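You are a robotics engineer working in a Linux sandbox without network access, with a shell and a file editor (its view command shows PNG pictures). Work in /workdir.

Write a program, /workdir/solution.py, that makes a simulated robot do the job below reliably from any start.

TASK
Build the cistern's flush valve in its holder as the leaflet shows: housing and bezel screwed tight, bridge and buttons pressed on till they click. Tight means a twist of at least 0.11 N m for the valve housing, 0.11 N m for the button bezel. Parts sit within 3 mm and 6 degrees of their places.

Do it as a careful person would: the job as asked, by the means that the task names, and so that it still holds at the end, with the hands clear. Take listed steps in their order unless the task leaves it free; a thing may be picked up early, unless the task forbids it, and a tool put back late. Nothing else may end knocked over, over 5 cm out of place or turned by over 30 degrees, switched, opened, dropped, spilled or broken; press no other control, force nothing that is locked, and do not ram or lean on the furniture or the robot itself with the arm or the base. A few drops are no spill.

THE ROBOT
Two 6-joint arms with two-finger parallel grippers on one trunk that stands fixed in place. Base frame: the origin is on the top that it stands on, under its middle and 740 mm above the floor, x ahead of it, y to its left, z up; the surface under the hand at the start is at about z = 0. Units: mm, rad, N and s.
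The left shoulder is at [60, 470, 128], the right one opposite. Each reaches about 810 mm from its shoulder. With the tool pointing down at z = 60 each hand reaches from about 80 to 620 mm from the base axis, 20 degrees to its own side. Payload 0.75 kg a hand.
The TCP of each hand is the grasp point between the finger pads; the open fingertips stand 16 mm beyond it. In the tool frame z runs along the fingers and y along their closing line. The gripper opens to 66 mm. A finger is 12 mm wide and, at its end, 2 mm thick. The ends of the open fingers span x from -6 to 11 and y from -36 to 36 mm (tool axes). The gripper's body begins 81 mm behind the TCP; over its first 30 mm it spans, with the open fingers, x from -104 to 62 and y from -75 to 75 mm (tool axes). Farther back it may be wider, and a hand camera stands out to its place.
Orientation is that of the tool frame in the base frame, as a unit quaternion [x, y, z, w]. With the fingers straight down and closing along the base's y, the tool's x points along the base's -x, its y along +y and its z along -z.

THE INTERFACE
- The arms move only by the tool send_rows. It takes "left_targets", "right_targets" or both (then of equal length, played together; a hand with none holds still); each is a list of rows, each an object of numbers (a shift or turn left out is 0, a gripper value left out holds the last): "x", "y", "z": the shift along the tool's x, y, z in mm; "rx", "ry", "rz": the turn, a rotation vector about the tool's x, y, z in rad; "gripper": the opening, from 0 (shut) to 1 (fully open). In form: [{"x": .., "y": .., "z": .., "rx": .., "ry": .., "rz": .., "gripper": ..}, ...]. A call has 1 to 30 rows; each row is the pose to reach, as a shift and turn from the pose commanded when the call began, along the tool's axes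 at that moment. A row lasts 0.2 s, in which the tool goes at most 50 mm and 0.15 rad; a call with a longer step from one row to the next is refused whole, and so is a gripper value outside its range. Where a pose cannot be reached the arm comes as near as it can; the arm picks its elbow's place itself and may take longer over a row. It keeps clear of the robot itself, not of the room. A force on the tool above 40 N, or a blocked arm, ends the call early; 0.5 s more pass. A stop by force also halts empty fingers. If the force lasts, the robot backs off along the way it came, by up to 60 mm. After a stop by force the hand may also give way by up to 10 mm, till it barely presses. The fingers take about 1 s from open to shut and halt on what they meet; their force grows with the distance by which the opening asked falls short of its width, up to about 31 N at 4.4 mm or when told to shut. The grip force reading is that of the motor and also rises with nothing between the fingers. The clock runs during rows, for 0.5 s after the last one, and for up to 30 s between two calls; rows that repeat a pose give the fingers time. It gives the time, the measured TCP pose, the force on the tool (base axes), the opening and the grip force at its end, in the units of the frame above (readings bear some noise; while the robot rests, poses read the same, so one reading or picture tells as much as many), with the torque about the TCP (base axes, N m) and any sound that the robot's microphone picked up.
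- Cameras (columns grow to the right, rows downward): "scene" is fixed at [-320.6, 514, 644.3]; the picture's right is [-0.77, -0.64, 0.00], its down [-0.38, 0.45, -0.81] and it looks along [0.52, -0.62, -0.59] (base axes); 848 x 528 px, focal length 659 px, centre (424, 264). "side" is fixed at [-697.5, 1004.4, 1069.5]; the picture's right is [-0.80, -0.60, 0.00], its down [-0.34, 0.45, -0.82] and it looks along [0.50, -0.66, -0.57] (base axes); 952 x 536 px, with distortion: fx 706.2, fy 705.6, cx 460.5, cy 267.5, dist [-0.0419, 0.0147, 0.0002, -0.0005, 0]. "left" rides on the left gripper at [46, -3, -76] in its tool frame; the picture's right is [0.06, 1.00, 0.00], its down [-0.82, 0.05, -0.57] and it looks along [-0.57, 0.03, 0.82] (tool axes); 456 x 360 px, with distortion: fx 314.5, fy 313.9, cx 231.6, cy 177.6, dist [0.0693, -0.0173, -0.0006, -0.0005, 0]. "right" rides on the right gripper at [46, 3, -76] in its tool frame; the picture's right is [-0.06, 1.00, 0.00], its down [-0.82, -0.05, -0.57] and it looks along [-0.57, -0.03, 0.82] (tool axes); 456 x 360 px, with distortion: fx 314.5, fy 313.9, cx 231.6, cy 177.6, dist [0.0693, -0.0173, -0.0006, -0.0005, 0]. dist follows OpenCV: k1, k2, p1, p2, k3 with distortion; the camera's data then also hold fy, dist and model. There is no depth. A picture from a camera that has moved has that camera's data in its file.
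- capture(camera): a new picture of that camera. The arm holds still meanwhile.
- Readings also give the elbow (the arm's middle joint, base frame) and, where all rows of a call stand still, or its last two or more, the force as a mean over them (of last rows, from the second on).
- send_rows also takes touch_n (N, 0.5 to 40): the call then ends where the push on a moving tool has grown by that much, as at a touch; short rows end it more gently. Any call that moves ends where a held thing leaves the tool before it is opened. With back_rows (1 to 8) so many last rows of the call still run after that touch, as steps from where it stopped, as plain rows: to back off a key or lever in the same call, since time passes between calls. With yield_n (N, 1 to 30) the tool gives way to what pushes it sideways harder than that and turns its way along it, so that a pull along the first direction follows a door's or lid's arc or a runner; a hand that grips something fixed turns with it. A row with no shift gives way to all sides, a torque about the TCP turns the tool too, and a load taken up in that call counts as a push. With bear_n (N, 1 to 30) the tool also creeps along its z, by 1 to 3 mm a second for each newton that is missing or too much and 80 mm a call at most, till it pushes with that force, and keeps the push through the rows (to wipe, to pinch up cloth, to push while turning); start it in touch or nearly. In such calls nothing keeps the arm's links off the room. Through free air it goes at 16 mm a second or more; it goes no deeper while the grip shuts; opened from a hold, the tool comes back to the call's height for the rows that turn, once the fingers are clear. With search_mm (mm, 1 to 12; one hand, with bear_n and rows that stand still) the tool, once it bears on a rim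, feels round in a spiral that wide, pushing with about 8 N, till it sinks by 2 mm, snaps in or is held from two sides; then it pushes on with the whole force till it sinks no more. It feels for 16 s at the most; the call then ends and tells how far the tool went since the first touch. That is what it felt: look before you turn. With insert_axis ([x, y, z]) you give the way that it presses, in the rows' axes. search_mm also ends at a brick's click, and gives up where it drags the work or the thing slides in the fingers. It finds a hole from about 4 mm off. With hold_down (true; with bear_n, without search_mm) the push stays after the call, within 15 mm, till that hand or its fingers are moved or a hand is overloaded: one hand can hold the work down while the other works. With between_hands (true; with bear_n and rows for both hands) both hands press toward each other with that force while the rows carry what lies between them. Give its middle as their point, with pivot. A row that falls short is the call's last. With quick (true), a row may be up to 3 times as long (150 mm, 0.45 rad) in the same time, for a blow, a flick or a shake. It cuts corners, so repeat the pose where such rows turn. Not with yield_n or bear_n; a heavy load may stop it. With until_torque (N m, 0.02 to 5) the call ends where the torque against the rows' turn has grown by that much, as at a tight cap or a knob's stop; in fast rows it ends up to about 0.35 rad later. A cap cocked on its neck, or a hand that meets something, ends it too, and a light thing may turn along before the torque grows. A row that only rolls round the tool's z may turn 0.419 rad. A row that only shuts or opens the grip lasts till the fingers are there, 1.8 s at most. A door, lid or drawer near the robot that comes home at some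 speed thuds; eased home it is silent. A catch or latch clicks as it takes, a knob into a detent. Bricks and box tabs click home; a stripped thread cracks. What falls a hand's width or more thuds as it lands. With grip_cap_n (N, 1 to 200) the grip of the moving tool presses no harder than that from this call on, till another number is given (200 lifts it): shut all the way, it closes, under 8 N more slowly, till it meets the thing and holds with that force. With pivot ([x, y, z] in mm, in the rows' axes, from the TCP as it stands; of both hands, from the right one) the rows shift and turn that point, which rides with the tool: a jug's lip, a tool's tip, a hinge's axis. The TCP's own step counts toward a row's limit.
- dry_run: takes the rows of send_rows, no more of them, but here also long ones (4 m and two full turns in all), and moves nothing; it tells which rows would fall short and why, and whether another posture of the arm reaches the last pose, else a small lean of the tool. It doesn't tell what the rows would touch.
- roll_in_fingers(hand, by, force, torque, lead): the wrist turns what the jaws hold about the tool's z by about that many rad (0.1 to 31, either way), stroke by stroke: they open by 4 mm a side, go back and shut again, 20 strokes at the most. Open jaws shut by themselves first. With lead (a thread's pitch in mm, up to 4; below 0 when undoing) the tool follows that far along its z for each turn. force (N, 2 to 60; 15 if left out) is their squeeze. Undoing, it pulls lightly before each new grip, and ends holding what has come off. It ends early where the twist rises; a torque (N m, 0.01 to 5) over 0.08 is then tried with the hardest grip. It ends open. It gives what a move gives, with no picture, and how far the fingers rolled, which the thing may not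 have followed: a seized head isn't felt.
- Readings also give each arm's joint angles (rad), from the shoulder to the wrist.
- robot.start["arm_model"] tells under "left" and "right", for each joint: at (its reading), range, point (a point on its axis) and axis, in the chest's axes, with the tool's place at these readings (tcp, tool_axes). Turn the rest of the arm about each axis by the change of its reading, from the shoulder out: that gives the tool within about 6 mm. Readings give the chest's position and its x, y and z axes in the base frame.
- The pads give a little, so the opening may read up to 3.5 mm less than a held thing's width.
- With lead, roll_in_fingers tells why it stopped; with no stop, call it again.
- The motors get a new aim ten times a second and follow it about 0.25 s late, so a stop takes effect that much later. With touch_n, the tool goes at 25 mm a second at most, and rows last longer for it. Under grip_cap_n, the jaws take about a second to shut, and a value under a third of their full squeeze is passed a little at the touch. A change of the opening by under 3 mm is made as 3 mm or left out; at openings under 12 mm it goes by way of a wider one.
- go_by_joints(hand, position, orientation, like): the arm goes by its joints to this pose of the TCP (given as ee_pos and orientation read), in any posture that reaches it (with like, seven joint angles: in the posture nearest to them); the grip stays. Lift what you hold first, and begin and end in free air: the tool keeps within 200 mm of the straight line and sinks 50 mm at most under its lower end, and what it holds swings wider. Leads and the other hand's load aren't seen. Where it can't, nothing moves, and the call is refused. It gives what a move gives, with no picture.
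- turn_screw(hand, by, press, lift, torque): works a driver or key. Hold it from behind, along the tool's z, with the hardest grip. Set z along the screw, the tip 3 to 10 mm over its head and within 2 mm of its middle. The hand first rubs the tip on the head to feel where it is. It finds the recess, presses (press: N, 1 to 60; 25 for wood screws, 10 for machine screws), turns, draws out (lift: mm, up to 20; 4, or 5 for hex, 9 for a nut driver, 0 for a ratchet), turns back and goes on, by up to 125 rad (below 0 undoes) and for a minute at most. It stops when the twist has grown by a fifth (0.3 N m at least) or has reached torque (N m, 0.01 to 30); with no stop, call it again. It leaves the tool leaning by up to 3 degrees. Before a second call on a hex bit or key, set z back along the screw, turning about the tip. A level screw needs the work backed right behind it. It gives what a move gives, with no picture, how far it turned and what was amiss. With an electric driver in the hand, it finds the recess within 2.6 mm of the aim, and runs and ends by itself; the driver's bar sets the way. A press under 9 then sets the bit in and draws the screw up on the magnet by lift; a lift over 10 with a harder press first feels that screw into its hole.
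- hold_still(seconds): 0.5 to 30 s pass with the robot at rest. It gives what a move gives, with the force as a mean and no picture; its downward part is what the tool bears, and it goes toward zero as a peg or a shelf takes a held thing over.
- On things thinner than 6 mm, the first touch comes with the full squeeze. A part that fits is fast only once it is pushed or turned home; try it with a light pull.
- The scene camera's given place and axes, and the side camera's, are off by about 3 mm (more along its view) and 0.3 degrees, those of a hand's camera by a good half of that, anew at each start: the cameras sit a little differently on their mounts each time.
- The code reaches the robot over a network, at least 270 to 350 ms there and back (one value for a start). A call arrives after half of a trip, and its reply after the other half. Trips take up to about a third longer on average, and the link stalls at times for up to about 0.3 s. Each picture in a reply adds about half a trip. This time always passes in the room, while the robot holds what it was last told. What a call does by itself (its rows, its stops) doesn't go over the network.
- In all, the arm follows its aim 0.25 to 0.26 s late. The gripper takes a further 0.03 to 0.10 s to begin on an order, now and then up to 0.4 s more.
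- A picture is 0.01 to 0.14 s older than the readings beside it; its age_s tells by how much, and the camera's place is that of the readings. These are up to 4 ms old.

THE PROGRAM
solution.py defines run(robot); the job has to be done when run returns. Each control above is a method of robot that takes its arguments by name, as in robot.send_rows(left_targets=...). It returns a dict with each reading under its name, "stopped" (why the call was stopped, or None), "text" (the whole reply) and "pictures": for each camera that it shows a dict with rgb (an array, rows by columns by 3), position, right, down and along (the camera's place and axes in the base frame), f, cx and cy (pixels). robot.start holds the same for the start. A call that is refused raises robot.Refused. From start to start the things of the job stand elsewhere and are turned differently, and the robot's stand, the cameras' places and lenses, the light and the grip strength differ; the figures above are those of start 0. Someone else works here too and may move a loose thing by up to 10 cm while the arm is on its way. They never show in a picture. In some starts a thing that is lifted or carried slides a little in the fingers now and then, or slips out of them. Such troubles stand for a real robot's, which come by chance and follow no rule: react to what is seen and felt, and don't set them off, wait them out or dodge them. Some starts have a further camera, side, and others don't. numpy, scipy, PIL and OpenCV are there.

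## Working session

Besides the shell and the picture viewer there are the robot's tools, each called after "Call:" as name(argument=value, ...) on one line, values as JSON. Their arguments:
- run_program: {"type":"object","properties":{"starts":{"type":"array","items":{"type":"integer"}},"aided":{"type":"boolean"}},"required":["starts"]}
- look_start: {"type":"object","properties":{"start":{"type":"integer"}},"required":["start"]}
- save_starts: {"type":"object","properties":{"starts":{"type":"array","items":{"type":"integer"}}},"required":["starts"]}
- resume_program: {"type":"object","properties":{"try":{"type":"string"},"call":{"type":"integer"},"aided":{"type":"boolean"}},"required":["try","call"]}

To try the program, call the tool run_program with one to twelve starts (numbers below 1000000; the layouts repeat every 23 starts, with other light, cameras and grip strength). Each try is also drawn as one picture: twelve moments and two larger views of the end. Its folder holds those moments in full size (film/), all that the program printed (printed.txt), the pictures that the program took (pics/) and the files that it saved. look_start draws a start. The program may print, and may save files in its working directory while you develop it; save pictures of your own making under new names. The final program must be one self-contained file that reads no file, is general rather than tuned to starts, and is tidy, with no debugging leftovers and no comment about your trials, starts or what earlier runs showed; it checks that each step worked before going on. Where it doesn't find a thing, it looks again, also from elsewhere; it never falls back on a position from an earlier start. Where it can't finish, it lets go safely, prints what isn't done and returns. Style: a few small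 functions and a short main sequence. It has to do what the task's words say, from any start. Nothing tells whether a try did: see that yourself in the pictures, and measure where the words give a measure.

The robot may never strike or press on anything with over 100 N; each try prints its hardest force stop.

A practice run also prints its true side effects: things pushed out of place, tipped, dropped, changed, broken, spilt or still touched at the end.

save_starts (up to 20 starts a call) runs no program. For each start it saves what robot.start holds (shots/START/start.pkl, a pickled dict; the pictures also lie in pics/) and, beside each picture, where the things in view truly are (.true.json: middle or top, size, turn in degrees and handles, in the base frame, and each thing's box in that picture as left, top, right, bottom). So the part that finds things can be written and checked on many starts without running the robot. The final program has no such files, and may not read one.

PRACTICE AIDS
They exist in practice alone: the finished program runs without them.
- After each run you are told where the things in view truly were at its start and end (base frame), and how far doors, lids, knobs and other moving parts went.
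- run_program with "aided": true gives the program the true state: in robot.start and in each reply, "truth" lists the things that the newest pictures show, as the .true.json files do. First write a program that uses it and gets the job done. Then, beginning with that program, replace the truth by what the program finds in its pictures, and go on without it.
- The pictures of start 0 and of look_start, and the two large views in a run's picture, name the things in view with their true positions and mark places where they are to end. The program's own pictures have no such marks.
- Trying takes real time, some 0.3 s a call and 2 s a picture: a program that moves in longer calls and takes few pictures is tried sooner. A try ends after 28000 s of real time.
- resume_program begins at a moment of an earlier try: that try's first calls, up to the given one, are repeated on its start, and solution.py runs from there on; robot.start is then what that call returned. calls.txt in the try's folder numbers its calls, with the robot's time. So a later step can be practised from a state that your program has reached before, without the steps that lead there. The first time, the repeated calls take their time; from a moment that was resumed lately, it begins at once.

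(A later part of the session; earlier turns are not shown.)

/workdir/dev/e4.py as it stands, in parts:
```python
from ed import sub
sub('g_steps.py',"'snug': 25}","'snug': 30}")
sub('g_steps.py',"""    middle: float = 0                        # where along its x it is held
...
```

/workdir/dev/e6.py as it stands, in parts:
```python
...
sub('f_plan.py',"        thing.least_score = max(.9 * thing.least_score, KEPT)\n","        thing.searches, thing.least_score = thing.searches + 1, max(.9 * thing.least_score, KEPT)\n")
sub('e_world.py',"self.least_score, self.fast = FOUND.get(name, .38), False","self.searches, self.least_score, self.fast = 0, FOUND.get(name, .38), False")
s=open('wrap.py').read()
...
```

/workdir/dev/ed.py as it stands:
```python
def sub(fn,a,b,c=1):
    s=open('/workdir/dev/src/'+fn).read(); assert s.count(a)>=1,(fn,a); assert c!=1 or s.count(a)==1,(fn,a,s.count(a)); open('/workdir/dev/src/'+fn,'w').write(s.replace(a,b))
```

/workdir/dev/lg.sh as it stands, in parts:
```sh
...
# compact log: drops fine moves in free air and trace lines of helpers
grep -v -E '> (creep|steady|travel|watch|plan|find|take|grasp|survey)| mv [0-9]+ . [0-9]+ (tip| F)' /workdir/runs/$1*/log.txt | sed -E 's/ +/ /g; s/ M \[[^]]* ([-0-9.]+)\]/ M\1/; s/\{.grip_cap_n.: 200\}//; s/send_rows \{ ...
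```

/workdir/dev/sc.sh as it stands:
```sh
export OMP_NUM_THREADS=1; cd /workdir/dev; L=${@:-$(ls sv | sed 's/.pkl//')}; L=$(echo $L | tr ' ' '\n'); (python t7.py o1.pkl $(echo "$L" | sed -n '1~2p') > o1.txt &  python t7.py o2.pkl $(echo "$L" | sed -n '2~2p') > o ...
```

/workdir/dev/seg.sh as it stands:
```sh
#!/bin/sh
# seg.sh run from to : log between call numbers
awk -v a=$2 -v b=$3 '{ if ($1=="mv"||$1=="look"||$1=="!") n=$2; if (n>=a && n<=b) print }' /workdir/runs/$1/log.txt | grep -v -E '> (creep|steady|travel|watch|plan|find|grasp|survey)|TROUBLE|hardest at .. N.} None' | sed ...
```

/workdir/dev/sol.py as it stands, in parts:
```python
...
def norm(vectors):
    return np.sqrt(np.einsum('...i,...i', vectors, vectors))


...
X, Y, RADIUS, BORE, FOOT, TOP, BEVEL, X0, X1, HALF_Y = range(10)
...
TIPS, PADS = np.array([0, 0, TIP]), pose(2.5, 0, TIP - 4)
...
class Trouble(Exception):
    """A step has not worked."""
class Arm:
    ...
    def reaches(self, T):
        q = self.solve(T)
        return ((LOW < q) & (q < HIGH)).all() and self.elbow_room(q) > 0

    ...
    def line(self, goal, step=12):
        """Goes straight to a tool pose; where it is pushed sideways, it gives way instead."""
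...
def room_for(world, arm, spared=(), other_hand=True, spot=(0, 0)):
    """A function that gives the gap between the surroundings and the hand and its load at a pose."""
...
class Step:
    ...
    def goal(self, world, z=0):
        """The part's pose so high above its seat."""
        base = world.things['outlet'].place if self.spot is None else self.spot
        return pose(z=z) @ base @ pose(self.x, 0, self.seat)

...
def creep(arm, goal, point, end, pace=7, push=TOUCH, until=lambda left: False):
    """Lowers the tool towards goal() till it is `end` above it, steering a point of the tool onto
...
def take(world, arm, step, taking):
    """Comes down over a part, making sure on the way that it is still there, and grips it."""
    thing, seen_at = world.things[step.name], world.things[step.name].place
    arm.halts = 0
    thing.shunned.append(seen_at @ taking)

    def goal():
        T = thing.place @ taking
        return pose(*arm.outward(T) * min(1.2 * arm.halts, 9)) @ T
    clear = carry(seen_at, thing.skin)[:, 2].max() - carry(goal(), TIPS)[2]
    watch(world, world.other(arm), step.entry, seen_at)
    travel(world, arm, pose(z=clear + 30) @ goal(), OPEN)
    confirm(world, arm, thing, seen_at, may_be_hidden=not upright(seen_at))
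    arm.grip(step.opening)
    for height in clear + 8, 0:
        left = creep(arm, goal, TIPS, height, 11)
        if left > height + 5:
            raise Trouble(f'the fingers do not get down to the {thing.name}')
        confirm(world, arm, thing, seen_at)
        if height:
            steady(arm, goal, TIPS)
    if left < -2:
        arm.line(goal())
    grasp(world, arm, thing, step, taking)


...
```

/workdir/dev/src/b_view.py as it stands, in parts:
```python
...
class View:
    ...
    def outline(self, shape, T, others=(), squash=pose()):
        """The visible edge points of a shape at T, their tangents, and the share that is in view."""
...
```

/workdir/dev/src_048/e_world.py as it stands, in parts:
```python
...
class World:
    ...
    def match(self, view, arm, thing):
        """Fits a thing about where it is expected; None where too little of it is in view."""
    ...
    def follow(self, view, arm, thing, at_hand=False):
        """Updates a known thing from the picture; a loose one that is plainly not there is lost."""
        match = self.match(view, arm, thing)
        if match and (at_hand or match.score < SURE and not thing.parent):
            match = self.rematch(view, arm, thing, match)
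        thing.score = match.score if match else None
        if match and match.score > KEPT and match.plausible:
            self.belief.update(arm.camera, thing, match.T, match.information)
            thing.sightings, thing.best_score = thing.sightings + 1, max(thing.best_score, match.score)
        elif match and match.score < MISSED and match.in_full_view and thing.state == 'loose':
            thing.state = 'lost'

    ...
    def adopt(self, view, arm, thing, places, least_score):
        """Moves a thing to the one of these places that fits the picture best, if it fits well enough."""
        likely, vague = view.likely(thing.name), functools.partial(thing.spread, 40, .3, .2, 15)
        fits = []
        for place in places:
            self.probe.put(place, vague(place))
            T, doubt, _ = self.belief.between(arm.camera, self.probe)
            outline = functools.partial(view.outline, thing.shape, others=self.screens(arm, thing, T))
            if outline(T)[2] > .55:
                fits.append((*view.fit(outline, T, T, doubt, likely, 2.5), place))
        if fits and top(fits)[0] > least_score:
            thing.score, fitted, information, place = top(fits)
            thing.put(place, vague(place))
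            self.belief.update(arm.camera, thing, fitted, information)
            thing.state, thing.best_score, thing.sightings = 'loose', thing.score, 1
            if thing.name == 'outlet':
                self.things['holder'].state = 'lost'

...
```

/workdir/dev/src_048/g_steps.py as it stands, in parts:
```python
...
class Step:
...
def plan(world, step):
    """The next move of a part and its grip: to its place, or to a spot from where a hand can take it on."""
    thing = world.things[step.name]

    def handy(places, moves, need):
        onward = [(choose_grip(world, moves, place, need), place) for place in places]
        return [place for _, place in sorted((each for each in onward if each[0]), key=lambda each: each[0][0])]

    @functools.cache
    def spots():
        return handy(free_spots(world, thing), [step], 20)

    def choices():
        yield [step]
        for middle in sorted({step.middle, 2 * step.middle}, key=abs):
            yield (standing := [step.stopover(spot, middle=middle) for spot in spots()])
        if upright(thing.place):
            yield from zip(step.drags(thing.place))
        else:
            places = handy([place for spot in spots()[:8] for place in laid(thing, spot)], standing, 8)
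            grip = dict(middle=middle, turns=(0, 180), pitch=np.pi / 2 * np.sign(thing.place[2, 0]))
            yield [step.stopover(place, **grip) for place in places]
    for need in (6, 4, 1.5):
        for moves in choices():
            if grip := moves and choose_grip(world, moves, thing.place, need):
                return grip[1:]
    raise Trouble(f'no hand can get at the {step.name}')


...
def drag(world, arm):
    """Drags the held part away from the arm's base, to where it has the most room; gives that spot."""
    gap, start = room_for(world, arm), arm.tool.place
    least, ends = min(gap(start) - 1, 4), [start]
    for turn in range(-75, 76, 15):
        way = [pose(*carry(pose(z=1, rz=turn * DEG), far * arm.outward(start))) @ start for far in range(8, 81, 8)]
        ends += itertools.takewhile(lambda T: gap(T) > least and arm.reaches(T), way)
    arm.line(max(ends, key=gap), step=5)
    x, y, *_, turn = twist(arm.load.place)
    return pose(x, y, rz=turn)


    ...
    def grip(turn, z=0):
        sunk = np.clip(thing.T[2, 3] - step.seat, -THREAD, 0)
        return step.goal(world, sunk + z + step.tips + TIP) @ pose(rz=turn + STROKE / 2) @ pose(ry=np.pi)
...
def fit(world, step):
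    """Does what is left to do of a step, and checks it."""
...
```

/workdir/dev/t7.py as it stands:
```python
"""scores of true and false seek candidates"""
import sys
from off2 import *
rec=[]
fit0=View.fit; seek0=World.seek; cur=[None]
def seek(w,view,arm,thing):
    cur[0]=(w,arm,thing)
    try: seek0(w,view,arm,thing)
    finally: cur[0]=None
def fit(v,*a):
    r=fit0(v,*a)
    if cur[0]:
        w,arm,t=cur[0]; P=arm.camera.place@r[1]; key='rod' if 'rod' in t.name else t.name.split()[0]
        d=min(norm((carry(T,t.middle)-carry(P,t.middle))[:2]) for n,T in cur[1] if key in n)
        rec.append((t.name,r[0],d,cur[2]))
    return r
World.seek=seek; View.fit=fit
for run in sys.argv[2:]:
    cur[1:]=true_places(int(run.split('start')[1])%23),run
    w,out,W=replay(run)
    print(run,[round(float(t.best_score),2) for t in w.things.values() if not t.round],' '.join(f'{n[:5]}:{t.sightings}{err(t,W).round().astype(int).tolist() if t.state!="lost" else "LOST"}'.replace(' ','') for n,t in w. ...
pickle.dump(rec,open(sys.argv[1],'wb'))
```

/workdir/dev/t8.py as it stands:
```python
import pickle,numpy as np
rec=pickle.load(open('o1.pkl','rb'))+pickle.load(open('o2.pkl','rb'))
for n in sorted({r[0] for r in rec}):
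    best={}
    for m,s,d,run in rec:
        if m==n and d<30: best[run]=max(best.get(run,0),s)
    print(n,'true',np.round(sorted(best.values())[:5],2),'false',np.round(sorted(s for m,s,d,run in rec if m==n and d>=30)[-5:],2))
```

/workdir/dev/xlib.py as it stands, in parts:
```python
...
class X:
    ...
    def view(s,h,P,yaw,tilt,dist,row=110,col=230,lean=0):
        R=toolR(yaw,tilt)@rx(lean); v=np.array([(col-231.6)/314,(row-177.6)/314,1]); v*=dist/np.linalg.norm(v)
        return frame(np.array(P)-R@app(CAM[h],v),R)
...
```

```bash
cd /workdir/dev; python - <<'E'
from ed import sub
sub('e_world.py','''            if outline(T)[2] > .55:
                fits.append((*view.fit(outline, T, T, doubt, likely, 2.5), place))
''','''            if (share := outline(T)[2]) > .55:
                score, *fit = view.fit(outline, T, T, doubt, likely, 2.5)
                fits.append((score * min(share + .2, 1), *fit, place))
''')
sub('e_world.py','''            thing.sightings, thing.best_score = thing.sightings + 1, max(thing.best_score, match.score)
''','''            thing.sightings += match.score > .9 * thing.least_score
            thing.best_score = max(thing.best_score, match.score)
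''')
sub('g_steps.py','''                return grip[1:]
    raise Trouble(f'no hand''','''                return grip[1:]
    thing.state = 'lost'
    raise Trouble(f'no hand''')
sub('g_steps.py','''    """Drags the held part away from the arm's base, to where it has the most room; gives that spot."""
    gap, start = room_for(world, arm), arm.tool.place
    least, ends = min(gap(start) - 1, 4), [start]
''','''    """Drags the held part clear of the arm's base and of its neighbours, never towards an edge; gives that spot."""
    gap, start = room_for(world, arm), arm.tool.place
    least, band, ends = min(gap(start) - 1, 4), max(abs(start[0, 3] - 120), 120), [start]
''')
sub('g_steps.py','''lambda T: gap(T) > least and arm.reaches(T), way)
    arm.line(max(ends, key=gap), step=5)
''','''lambda T: gap(T) > least and arm.reaches(T) and abs(T[0, 3] - 120) < band, way)
    arm.line(max(ends, key=lambda T: min(gap(T), 30) + norm((T - arm.shoulder)[:2, 3]) / 2), step=5)
''')
E
sh mk.sh; sh ev.sh 048_start240 130 | awk '/fit #/{c++} c>=2' | head -40;  sh ev.sh 048_start240 130 | awk '/fit bridge/{p=1} /fit first/{p=0} p' | head -60
```

```text
> fit #1080
 chosen [230. 80. 0. 0. 0. 86.6] ['left', (0, 180), (0, 180)] 41.6 6 0 0
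 look 1357 l loose 0.67 [319.7 10.2 -0.5 -0.3 0.0 5.6] true[329 9] z[0 22] tilt 0 yaw 5 
 look 1362 l loose 0.59 [319.7 10.2 -0.6 -0.4 0.0 5.6] true[329 9] z[0 22] tilt 0 yaw 5 
 look 1365 l loose 0.56 [319.7 10.2 -0.6 -0.4 0.0 5.6] true[329 9] z[0 22] tilt 0 yaw 5 
 > grasp #1365
 look 1368 l held 0.47 [316.3 8.8 47.1 -3.9 -0.2 6.1]  true[325 8] z[47 70] tilt 2 yaw 6 
 look 1370 l held 0.51 [190.5 -50.6 13.5 -0.4 -0.3 -0.1]  true[200 -52] z[14 37] tilt 1 yaw -1 
 look 1371 r held - [190.2 -51.0 13.3 -0.3 -0.3 -0.2]  true[200 -52] z[14 37] tilt 1 yaw -1 
 look 1374 l held 0.53 [186.3 -54.7 10.1 0.7 0.1 -0.2]  true[196 -56] z[11 33] tilt 2 yaw -1 
 look 1375 r held - [186.2 -54.8 10.1 0.8 0.1 -0.3]  true[196 -56] z[11 33] tilt 2 yaw -1 
 > let_go #1379
 chosen None ['right', (4, 0), (4, 0)]
 look 1385 r loose 0.83 [183.5 -53.1 -0.6 0.0 0.0 -0.2] true[193 -54] z[0 22] tilt 0 yaw 0 
 look 1389 r loose 0.78 [183.7 -53.1 -0.6 -0.1 0.0 -0.2] true[193 -54] z[0 22] tilt 0 yaw 0 
 look 1393 r loose 0.76 [183.8 -53.1 -0.6 -0.3 0.0 -0.2] true[193 -54] z[0 22] tilt 0 yaw 0 
 > grasp #1394
 look 1397 r held 0.69 [185.8 -52.8 51.9 -1.9 -0.0 -0.5]  true[195 -54] z[53 75] tilt 1 yaw -1 
 look 1400 r held 0.61 [-0.9 -0.5 226.7 0.0 0.1 -0.5]  true[8 -1] z[227 249] tilt 1 yaw -1 
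 look 1401 l held 0.56 [-1.2 -0.4 227.3 -0.1 0.1 -0.5]  true[8 -1] z[227 249] tilt 1 yaw -1 
 look 1404 r held 0.67 [3.2 0.6 214.5 -0.5 -0.2 0.1]  true[12 0] z[215 237] tilt 0 yaw 0 
 look 1405 l held 0.59 [2.8 0.6 215.1 -0.6 -0.3 0.2]  true[12 0] z[215 237] tilt 0 yaw 0 
 > let_go #1410
 look 1415 l set 0.75 [-0.1 0.0 198.1 0.2 -0.6 0.4] true[9 0] z[198 220] tilt 0 yaw 4 
 look 1416 r set 0.82 [-0.3 -0.4 198.0 0.1 -0.0 4.0] true[9 0] z[198 220] tilt 0 yaw 4 
Fitting the large button: the does not sit in its place.
> fit #1422
 chosen None ['right', (0, 0), (0, 0)]
 look 1425 r loose 0.79 [-0.2 -0.5 198.0 -0.0 -0.0 4.2] true[9 0] z[198 220] tilt 0 yaw 4 
 look 1429 r loose 0.78 [-0.3 -0.5 197.9 0.0 0.0 4.2] true[9 0] z[198 220] tilt 0 yaw 4 
 look 1432 r loose 0.73 [-0.3 -0.5 197.8 -0.0 0.0 4.2] true[9 0] z[198 220] tilt 0 yaw 4 
 > grasp #1432
 look 1435 r held 0.65 [1.0 -0.2 225.9 -0.7 -0.0 4.3]  true[10 0] z[226 249] tilt 1 yaw 4 
 look 1437 r held 0.64 [2.9 -0.9 224.7 -0.3 0.2 0.2]  true[12 -2] z[225 248] tilt 0 yaw 0 
 look 1438 l held 0.58 [2.5 -0.8 225.6 -0.4 0.3 0.2]  true[12 -2] z[225 248] tilt 0 yaw 0 
 look 1441 r held 0.69 [2.9 0.6 216.4 -0.1 -0.1 0.4]  true[12 0] z[217 239] tilt 1 yaw 0 
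 look 1442 l held 0.67 [2.7 0.6 217.0 -0.1 -0.1 0.4]  true[12 0] z[217 239] tilt 1 yaw 0 
 > let_go #1446
 look 1450 l set 0.74 [-0.1 0.0 198.0 0.1 -0.1 0.1] true[9 -1] z[198 220] tilt 0 yaw 1 
 look 1451 r set 0.81 [0.0 -0.0 198.0 0.1 0.1 1.4] true[9 -1] z[198 220] tilt 0 yaw 1 
> fit bridge #349
 chosen None ['right', (12, -15), (12, -15)]
 look 352 r bridge loose 0.70 [198.0 -128.1 0.4 -0.2 -0.1 0.5] true[203 -129] z[0 34] tilt 0 yaw 0 
 look 356 r bridge loose 0.67 [198.0 -128.1 0.4 -0.2 -0.1 0.5] true[203 -129] z[0 34] tilt 0 yaw 0 
 look 362 r bridge loose 0.61 [198.0 -128.1 0.4 -0.2 -0.0 0.5] true[203 -129] z[0 34] tilt 0 yaw 0 
 > grasp bridge #362
 ! 364 send_rows {} stopped in row 8 (right hand): the held thing left the tool; the commanded pose is now the measured one
Fitting the bridge: the bridge has slipped out of the fingers.
> fit bridge #370
 > survey #371
 look 373 l bridge loose 0.61 [203.8 -124.4 0.6 -0.1 0.1 1.1] true[209 -123] z[0 34] tilt 0 yaw 1 bridge->loose
 look 375 l bridge loose - [204.1 -124.1 0.6 -0.1 0.1 1.2] true[209 -123] z[0 34] tilt 0 yaw 1 
 look 377 l bridge loose - [204.1 -124.1 0.6 -0.1 0.1 1.2] true[209 -123] z[0 34] tilt 0 yaw 1 
 look 379 l bridge loose 0.60 [204.3 -123.7 0.7 -0.1 0.1 1.3] true[209 -123] z[0 34] tilt 0 yaw 1 
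 chosen None ['right', (12, 135), (12, 135)]
 look 383 r bridge loose 0.65 [204.4 -123.6 0.7 -0.1 -0.0 1.2] true[209 -123] z[0 34] tilt 0 yaw 1 
 look 387 r bridge loose 0.64 [204.4 -123.6 0.7 -0.1 -0.0 1.2] true[209 -123] z[0 34] tilt 0 yaw 1 
 look 392 r bridge loose 0.59 [204.4 -123.6 0.8 -0.1 -0.0 1.2] true[209 -123] z[0 34] tilt 0 yaw 1 
 > grasp bridge #393
 ! 395 send_rows {} stopped in row 7 (right hand): the held thing left the tool; the commanded pose is now the measured one
Fitting the bridge: the bridge has slipped out of the fingers.
> fit bridge #401
 > survey #403
 look 405 l bridge loose 0.61 [201.1 -124.6 0.5 -0.0 0.2 1.7] true[206 -125] z[0 34] tilt 0 yaw 2 bridge->loose
 look 407 l bridge loose - [201.2 -124.4 0.4 0.0 0.2 1.7] true[206 -125] z[0 34] tilt 0 yaw 2 
 look 409 l bridge loose - [201.2 -124.4 0.4 0.0 0.2 1.7] true[206 -125] z[0 34] tilt 0 yaw 2 
 look 411 l bridge loose 0.62 [201.3 -124.2 0.4 -0.0 0.1 1.8] true[206 -125] z[0 34] tilt 0 yaw 2 
 chosen None ['right', (12, -15), (12, -15)]
 look 414 r bridge loose 0.70 [201.2 -124.3 0.3 0.0 0.1 1.7] true[206 -125] z[0 34] tilt 0 yaw 2 
 look 419 r bridge loose 0.67 [201.2 -124.3 0.3 -0.0 0.1 1.7] true[206 -125] z[0 34] tilt 0 yaw 2 
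 look 424 r bridge loose 0.61 [201.2 -124.3 0.3 -0.1 0.1 1.7] true[206 -125] z[0 34] tilt 0 yaw 2 
 > grasp bridge #425
 look 428 r bridge held 0.62 [200.8 -122.0 42.1 -0.2 -0.1 0.8]  true[205 -122] z[42 76] tilt 0 yaw 1 
 look 431 r bridge held 0.59 [-1.9 -1.3 180.2 -1.8 -0.0 -1.7]  true[2 -1] z[178 216] tilt 2 yaw -2 
 look 432 l bridge held 0.57 [-1.8 -1.4 180.1 -1.7 -0.0 -1.6]  true[2 -1] z[178 216] tilt 2 yaw -2 
 look 435 r bridge held 0.59 [-1.6 0.6 167.2 0.3 0.1 -0.5]  true[3 1] z[166 201] tilt 0 yaw -1 
 look 436 l bridge held 0.57 [-1.5 0.7 167.2 0.4 0.1 -0.5]  true[3 1] z[166 201] tilt 0 yaw -1 
 > let_go bridge #446
 look 451 l bridge set 0.59 [-0.1 0.1 141.6 0.5 -0.3 -0.4] true[5 -0] z[141 175] tilt 0 yaw 0 
 look 452 r bridge set 0.68 [0.2 0.1 141.7 0.3 0.1 -0.3] true[5 -0] z[141 175] tilt 0 yaw 0 
 > press bridge #452
 look 465 l bridge set 0.58 [0.0 0.4 140.5 0.5 -0.1 0.3] true[5 0] z[140 174] tilt 0 yaw 0 
 look 466 r bridge set 0.69 [-0.3 0.3 140.4 0.4 0.0 0.3] true[5 0] z[140 174] tilt 0 yaw 0 
```

```bash
cd /workdir/dev; (sh sc.sh $(ls kp | grep -v x122 | grep -v -E "^03[78]") > sc2.txt 2>&1 &); sleep 570; cat o1.txt o2.txt | wc -l; ls kp | wc -l
```

```text
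40
54
```

```bash
cd /workdir/dev; sh seg.sh 048_start240 357 366 | cut -c1-110; sh seg.sh 048_start240 390 396 | cut -c1-110;  sh seg.sh 048_start240 422 430 | cut -c1-110; for r in ../runs/04[08]_* ../runs/039_*; do grep -A3 -E "> grasp bridge" $r/log.txt | grep -E "mv" | awk -v r=$(basename $r) '{printf "%s ", $0} END{print r}' | sed -E 's/ +/ /g; s/mv [0-9]+ . [0-9]+//g; s/part\[[^]]*\]//g; s/F \[[^]]*\] M\S+//g; s/\{[^}]*\}//g'; done
```

```text
357r tip[-0.8 -2.7 35.2] F [0 -1 -3] M-0.01 w65 
358r tip[0.9 0.3 35.6] F [0 0 -3] M0.01 w65 
359r tip[-0.9 1.9 18.9] F [1 1 -4] M0.02 w65 
360r tip[1.0 1.9 17.5] F [-1 -2 1] M0.02 w65 
361r tip[-0.4 0.5 12.7] F [-1 -2 2] M-0.07 w65 
 L362 r bridge loose 0.61 [198.0 -128.1 0.4 -0.2 -0.0 0.5] true[203 -129] z[0 34] tilt 0 yaw 0 
363r tip[-0.2 -0.5 13.0] F [0 -1 2] M-0.05 w48 
 > bring bridge #363 t=580
 ! 364 send_rows {} stopped in row 8 (right hand): the held thing left the tool; the commanded pose is now the
364r [198.4 -128.8 43.3 -0.1 -0.1 0.5] F [-1 -1 -1] M0.03 w0 
Fitting the bridge: the bridge has slipped out of the fingers.
> recover bridge #364 t=583
365l tip[256.4 128.4 223.4] F [0 0 -0] M0.03 w66 
366l tip[256.4 128.4 223.4] F [0 0 -1] M0.01 w66 
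390r tip[1.0 -0.5 16.5] F [-1 -2 1] M-0.04 w66 
391r tip[1.3 0.8 11.9] F [-1 -3 2] M-0.02 w66 
 L392 r bridge loose 0.59 [204.4 -123.6 0.8 -0.1 -0.0 1.2] true[209 -123] z[0 34] tilt 0 yaw 1 
393r tip[1.7 -1.4 20.8] F [0 0 1] M-0.03 w66 
394r tip[2.5 -2.3 17.5] F [-1 -3 3] M-0.05 w49 
 > bring bridge #394 t=650
 ! 395 send_rows {} stopped in row 7 (right hand): the held thing left the tool; the commanded pose is now the
395r [203.7 -123.8 34.0 0.1 -0.0 1.1] F [-1 -2 -1] M0.02 w0 
Fitting the bridge: the bridge has slipped out of the fingers.
> recover bridge #395 t=652
396l tip[256.9 120.6 234.9] F [0 0 -2] M0.02 w66 
422r tip[1.2 -1.4 15.5] F [-1 -3 2] M-0.01 w66 
423r tip[-0.0 -0.9 11.6] F [-1 -2 1] M0.06 w66 
 L424 r bridge loose 0.61 [201.2 -124.3 0.3 -0.1 0.1 1.7] true[206 -125] z[0 34] tilt 0 yaw 2 
425r tip[2.2 -0.2 17.0] F [0 1 1] M0.06 w66 
426r tip[2.9 0.7 17.0] F [0 1 3] M-0.06 w48 
 > bring bridge #426 t=722
427r [200.4 -121.9 42.3 -0.2 -0.4 1.3] F [1 3 -7] M0.00 w48 
 L428 r bridge held 0.62 [200.8 -122.0 42.1 -0.2 -0.1 0.8] grip[-1.4 0.2 -2.9 -0.2 0.1] true[205 -122] z[42 76
429r [-1.3 -1.3 181.2 -0.9 0.0 0.4] F [0 -1 0] M-0.01 w48 
430l tip[177.7 32.7 17.0] F [-1 5 1] M-0.07 w66 
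 > lower bridge #430 t=733
  tip[0.4 -1.4 13.1]  w 48.4     w 48.4 040_start122
  tip[-0.2 -0.8 13.2]  w 48.5     w 48.5 040_start207
  tip[-0.4 -0.4 12.4]  w 48.6     w 48.6 040_start208
  tip[0.3 0.6 13.2]  w 49.1     w 49.1 040_start209
  tip[0.3 -0.6 13.7]  w 48.5     w 48.5  tip[-1.2 -1.7 15.2]  w 48.5     w 48.5 040_start210
  tip[0.6 1.0 13.3]  w 48.8     w 48.8 040_start211
  tip[-0.1 0.2 13.0]  w 48.4     w 48.4 040_start212
  tip[1.0 1.5 12.2]  w 48.6     w 48.6 040_start213
  tip[-1.1 -1.2 13.6]  w 48.4     w 48.4 048_start226
  tip[0.4 1.0 12.1]  w 49.0     w 49.0 048_start232
  tip[-0.4 -0.3 12.4]  w 48.6     w 48.6 048_start233
  tip[0.5 -0.6 13.0]  w 49.1     w 49.1 048_start234
  tip[0.8 -0.5 13.5]  w 48.4     w 48.4 048_start235
  tip[1.5 -1.5 11.7]  w 48.5     w 48.5 048_start236
  tip[0.6 -0.6 13.1]  w 49.0     w 49.0 048_start237
  tip[-0.7 -1.5 13.9]  w 49.0     w 49.0 048_start238
  tip[0.9 0.7 13.7]  w 48.4     w 48.4 048_start239
  tip[-0.2 -0.5 13.0]  w 48.7   tip[2.5 -2.3 17.5]  w 49.0   tip[2.9 0.7 17.0]  w 48.5     w 48.5 048_start240
  tip[0.4 1.1 12.4]  w 48.6     w 48.6 048_start241
  tip[0.7 0.3 13.7]  w 48.5     w 48.5 048_start242
  tip[0.6 0.6 13.4]  w 48.7     w 48.7 039_start122
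  tip[-0.2 -0.7 13.8]  w 49.1     w 49.1 039_start159
  tip[0.6 1.0 13.2]  w 48.3     w 48.3 039_start185
  tip[1.2 -0.4 13.2]  w 48.4     w 48.4 039_start187
  tip[0.6 3.0 13.5]  w 48.4     w 48.4 039_start194
  tip[-0.7 2.1 14.0]  w 48.4     w 48.4 039_start198
  tip[0.5 -0.7 13.2]  w 48.6     w 48.6 039_start204
  tip[0.2 1.2 13.4]  w 49.0     w 49.0 039_start86
```

```bash
cd /workdir/dev; cat > t25.py <<'E'
import re,glob,collections,numpy as np,sys
import sol
TIPZ={s.name:s.tips for s in sol.STEPS}; D=collections.defaultdict(list); X=[]
for fn in sorted(f for a in sys.argv[1:] for f in glob.glob(f'/workdir/runs/{a}_*/log.txt')):
    L=[l for l in open(fn) if re.match(r'\s*(mv|look|> grasp)',l)]
    z=lambda l: float(re.search(r'tip\[\S+ \S+ (\S+)\]',l)[1])
    for i,l in enumerate(L):
        if m:=re.match(r'\s*> grasp (.*) #(\d+)',l):
            try:
                t=TIPZ[m[1]]; D[m[1]].append(z(L[i+1])-t)
                if 'mv' in L[i-1][:8]: X.append(f"{fn.split('/')[3][-3:]} {m[1]} {z(L[i-3])-t:.1f}>{z(L[i-1])-t:.1f}>{z(L[i+1])-t:.1f}")
            except Exception as e: pass
print('; '.join(X))
for n,v in D.items(): print(n,len(v),np.percentile(v,[0,10,50,90,100]).round(1))
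E
python t25.py 039 040 047 048; sleep 200; cat sc2.txt | cut -c1-150 | grep -E "LOST|true|[0-9][0-9],-?[0-9]+,|,-?[0-9][0-9]+,"
```

```text
194 small button -2.3>1.1>2.4; 194 large button -3.5>1.1>3.3; 208 tube -2.1>-0.2>-0.2; 209 piston -2.6>0.8>1.3; 210 bridge -2.1>0.2>1.2; 240 bridge -2.1>6.8>3.5; 240 bridge -2.4>3.0>3.0; 240 small button -3.6>-3.8>-3.8; 240 large button -2.8>-3.9>-4.0
seal 30 [-2.7 -2.1 -1.5 -0.7  0.3]
piston 30 [-2.4 -2.  -1.  -0.1  1.3]
housing 31 [-2.1 -1.3 -0.4  0.5  0.9]
tube 30 [-2.5 -1.9 -0.8 -0.2  0.4]
float 30 [-2.1 -1.4 -0.5  0.2  0.6]
collar 31 [-1.6 -1.1 -0.5  0.3  0.6]
bridge 33 [-2.3 -1.6 -0.8 -0.   3.5]
first rod 30 [-3.  -1.5 -0.8 -0.1  0.7]
second rod 36 [-2.6 -1.6 -0.4  0.5  1.9]
bezel 31 [-3.3 -1.4 -0.6  0.2  0.9]
small button 46 [-3.8 -1.3 -0.5  0.5  2.4]
large button 39 [-4.  -1.3 -0.6  0.   3.3]
045_start214 [0.79, 0.68, 0.65, 0.86, 0.82] housi:1[10,0,0]
045_start216 [0.77, 0.65, 0.6, 0.67, 0.78] bezel:4[12,5,0]
048_start239 [0.73, 0.62, 0.55, 0.7, 0.8] bezel:4[12,5,0] small:3[11,5,0]
048_start241 [0.76, 0.6, 0.57, 0.74, 0.78] housi:2[-13,-3,0] float:7[-14,0,0] colla:9[-13,-1,0]
039_start159 [0.71, 0.57, 0.57, 0.78, 0.68] small:1[12,2,1]
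040_start209 [0.78, 0.66, 0.69, 0.81, 0.83] holde:10[12,-1,0] seal:11[12,-1,0] housi:6[12,-1,0] float:7[12,-1,0] colla:3[13,-1,0] small:1[12,-1,-1]
046_start225 [0.73, 0.61, 0.6, 0.84, 0.72] holde:10[13,3,1] outle:10[13,3,1] tube:6[16,4,0] bridg:8[15,2,1] first:6[15,4,0] secon:6[15,4,0] bezel:3[18
048_start232 [0.77, 0.64, 0.66, 0.76, 0.82] small:1[10,-2,-1]
bezel true [0.54 0.55 0.57 0.57 0.58] false [0.33 0.34 0.34 0.37 0.38]
bridge true [0.46 0.47 0.48 0.5  0.5 ] false [0.28 0.28 0.29 0.29 0.29]
collar true [0.56 0.58 0.6  0.62 0.63] false [0.22 0.22 0.22 0.23 0.23]
first rod true [0.47 0.49 0.49 0.5  0.5 ] false []
float true [0.63 0.65 0.68 0.69 0.7 ] false [0.26 0.26 0.27 0.29 0.31]
housing true [0.54 0.57 0.58 0.58 0.58] false [0.34 0.35 0.37 0.41 0.42]
large button true [0.62 0.64 0.64 0.65 0.66] false [0.53 0.54 0.54 0.59 0.67]
outlet true [0.46 0.47 0.48 0.49 0.5 ] false [0.5  0.5  0.52 0.52 0.54]
piston true [0.53 0.59 0.6  0.62 0.63] false [0.13 0.14 0.15 0.52 0.52]
seal true [0.54 0.57 0.62 0.62 0.66] false [0.65 0.65 0.65 0.65 0.65]
second rod true [0.46 0.46 0.46 0.46 0.47] false []
small button true [0.57 0.62 0.63 0.65 0.68] false [0.37 0.38 0.4  0.4  0.41]
tube true [0.59 0.59 0.59 0.6  0.6 ] false [0.39 0.39 0.42 0.43 0.45]
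```

```bash
cd /workdir/dev; grep 233 sc2.txt; python - <<'E'
from ed import sub
sub('g_steps.py','''    if left < -2:
        arm.line(goal())
''','''    if left < -3:
        arm.line(goal())
        creep(arm, goal, TIPS, 0)
''')
E
sh mk.sh; awk 'length>120' sol.py; cp -r src src_049; sh full.sh
```

```text
048_start233 [0.8, 0.63, 0.59, 0.74, 0.73] 
```

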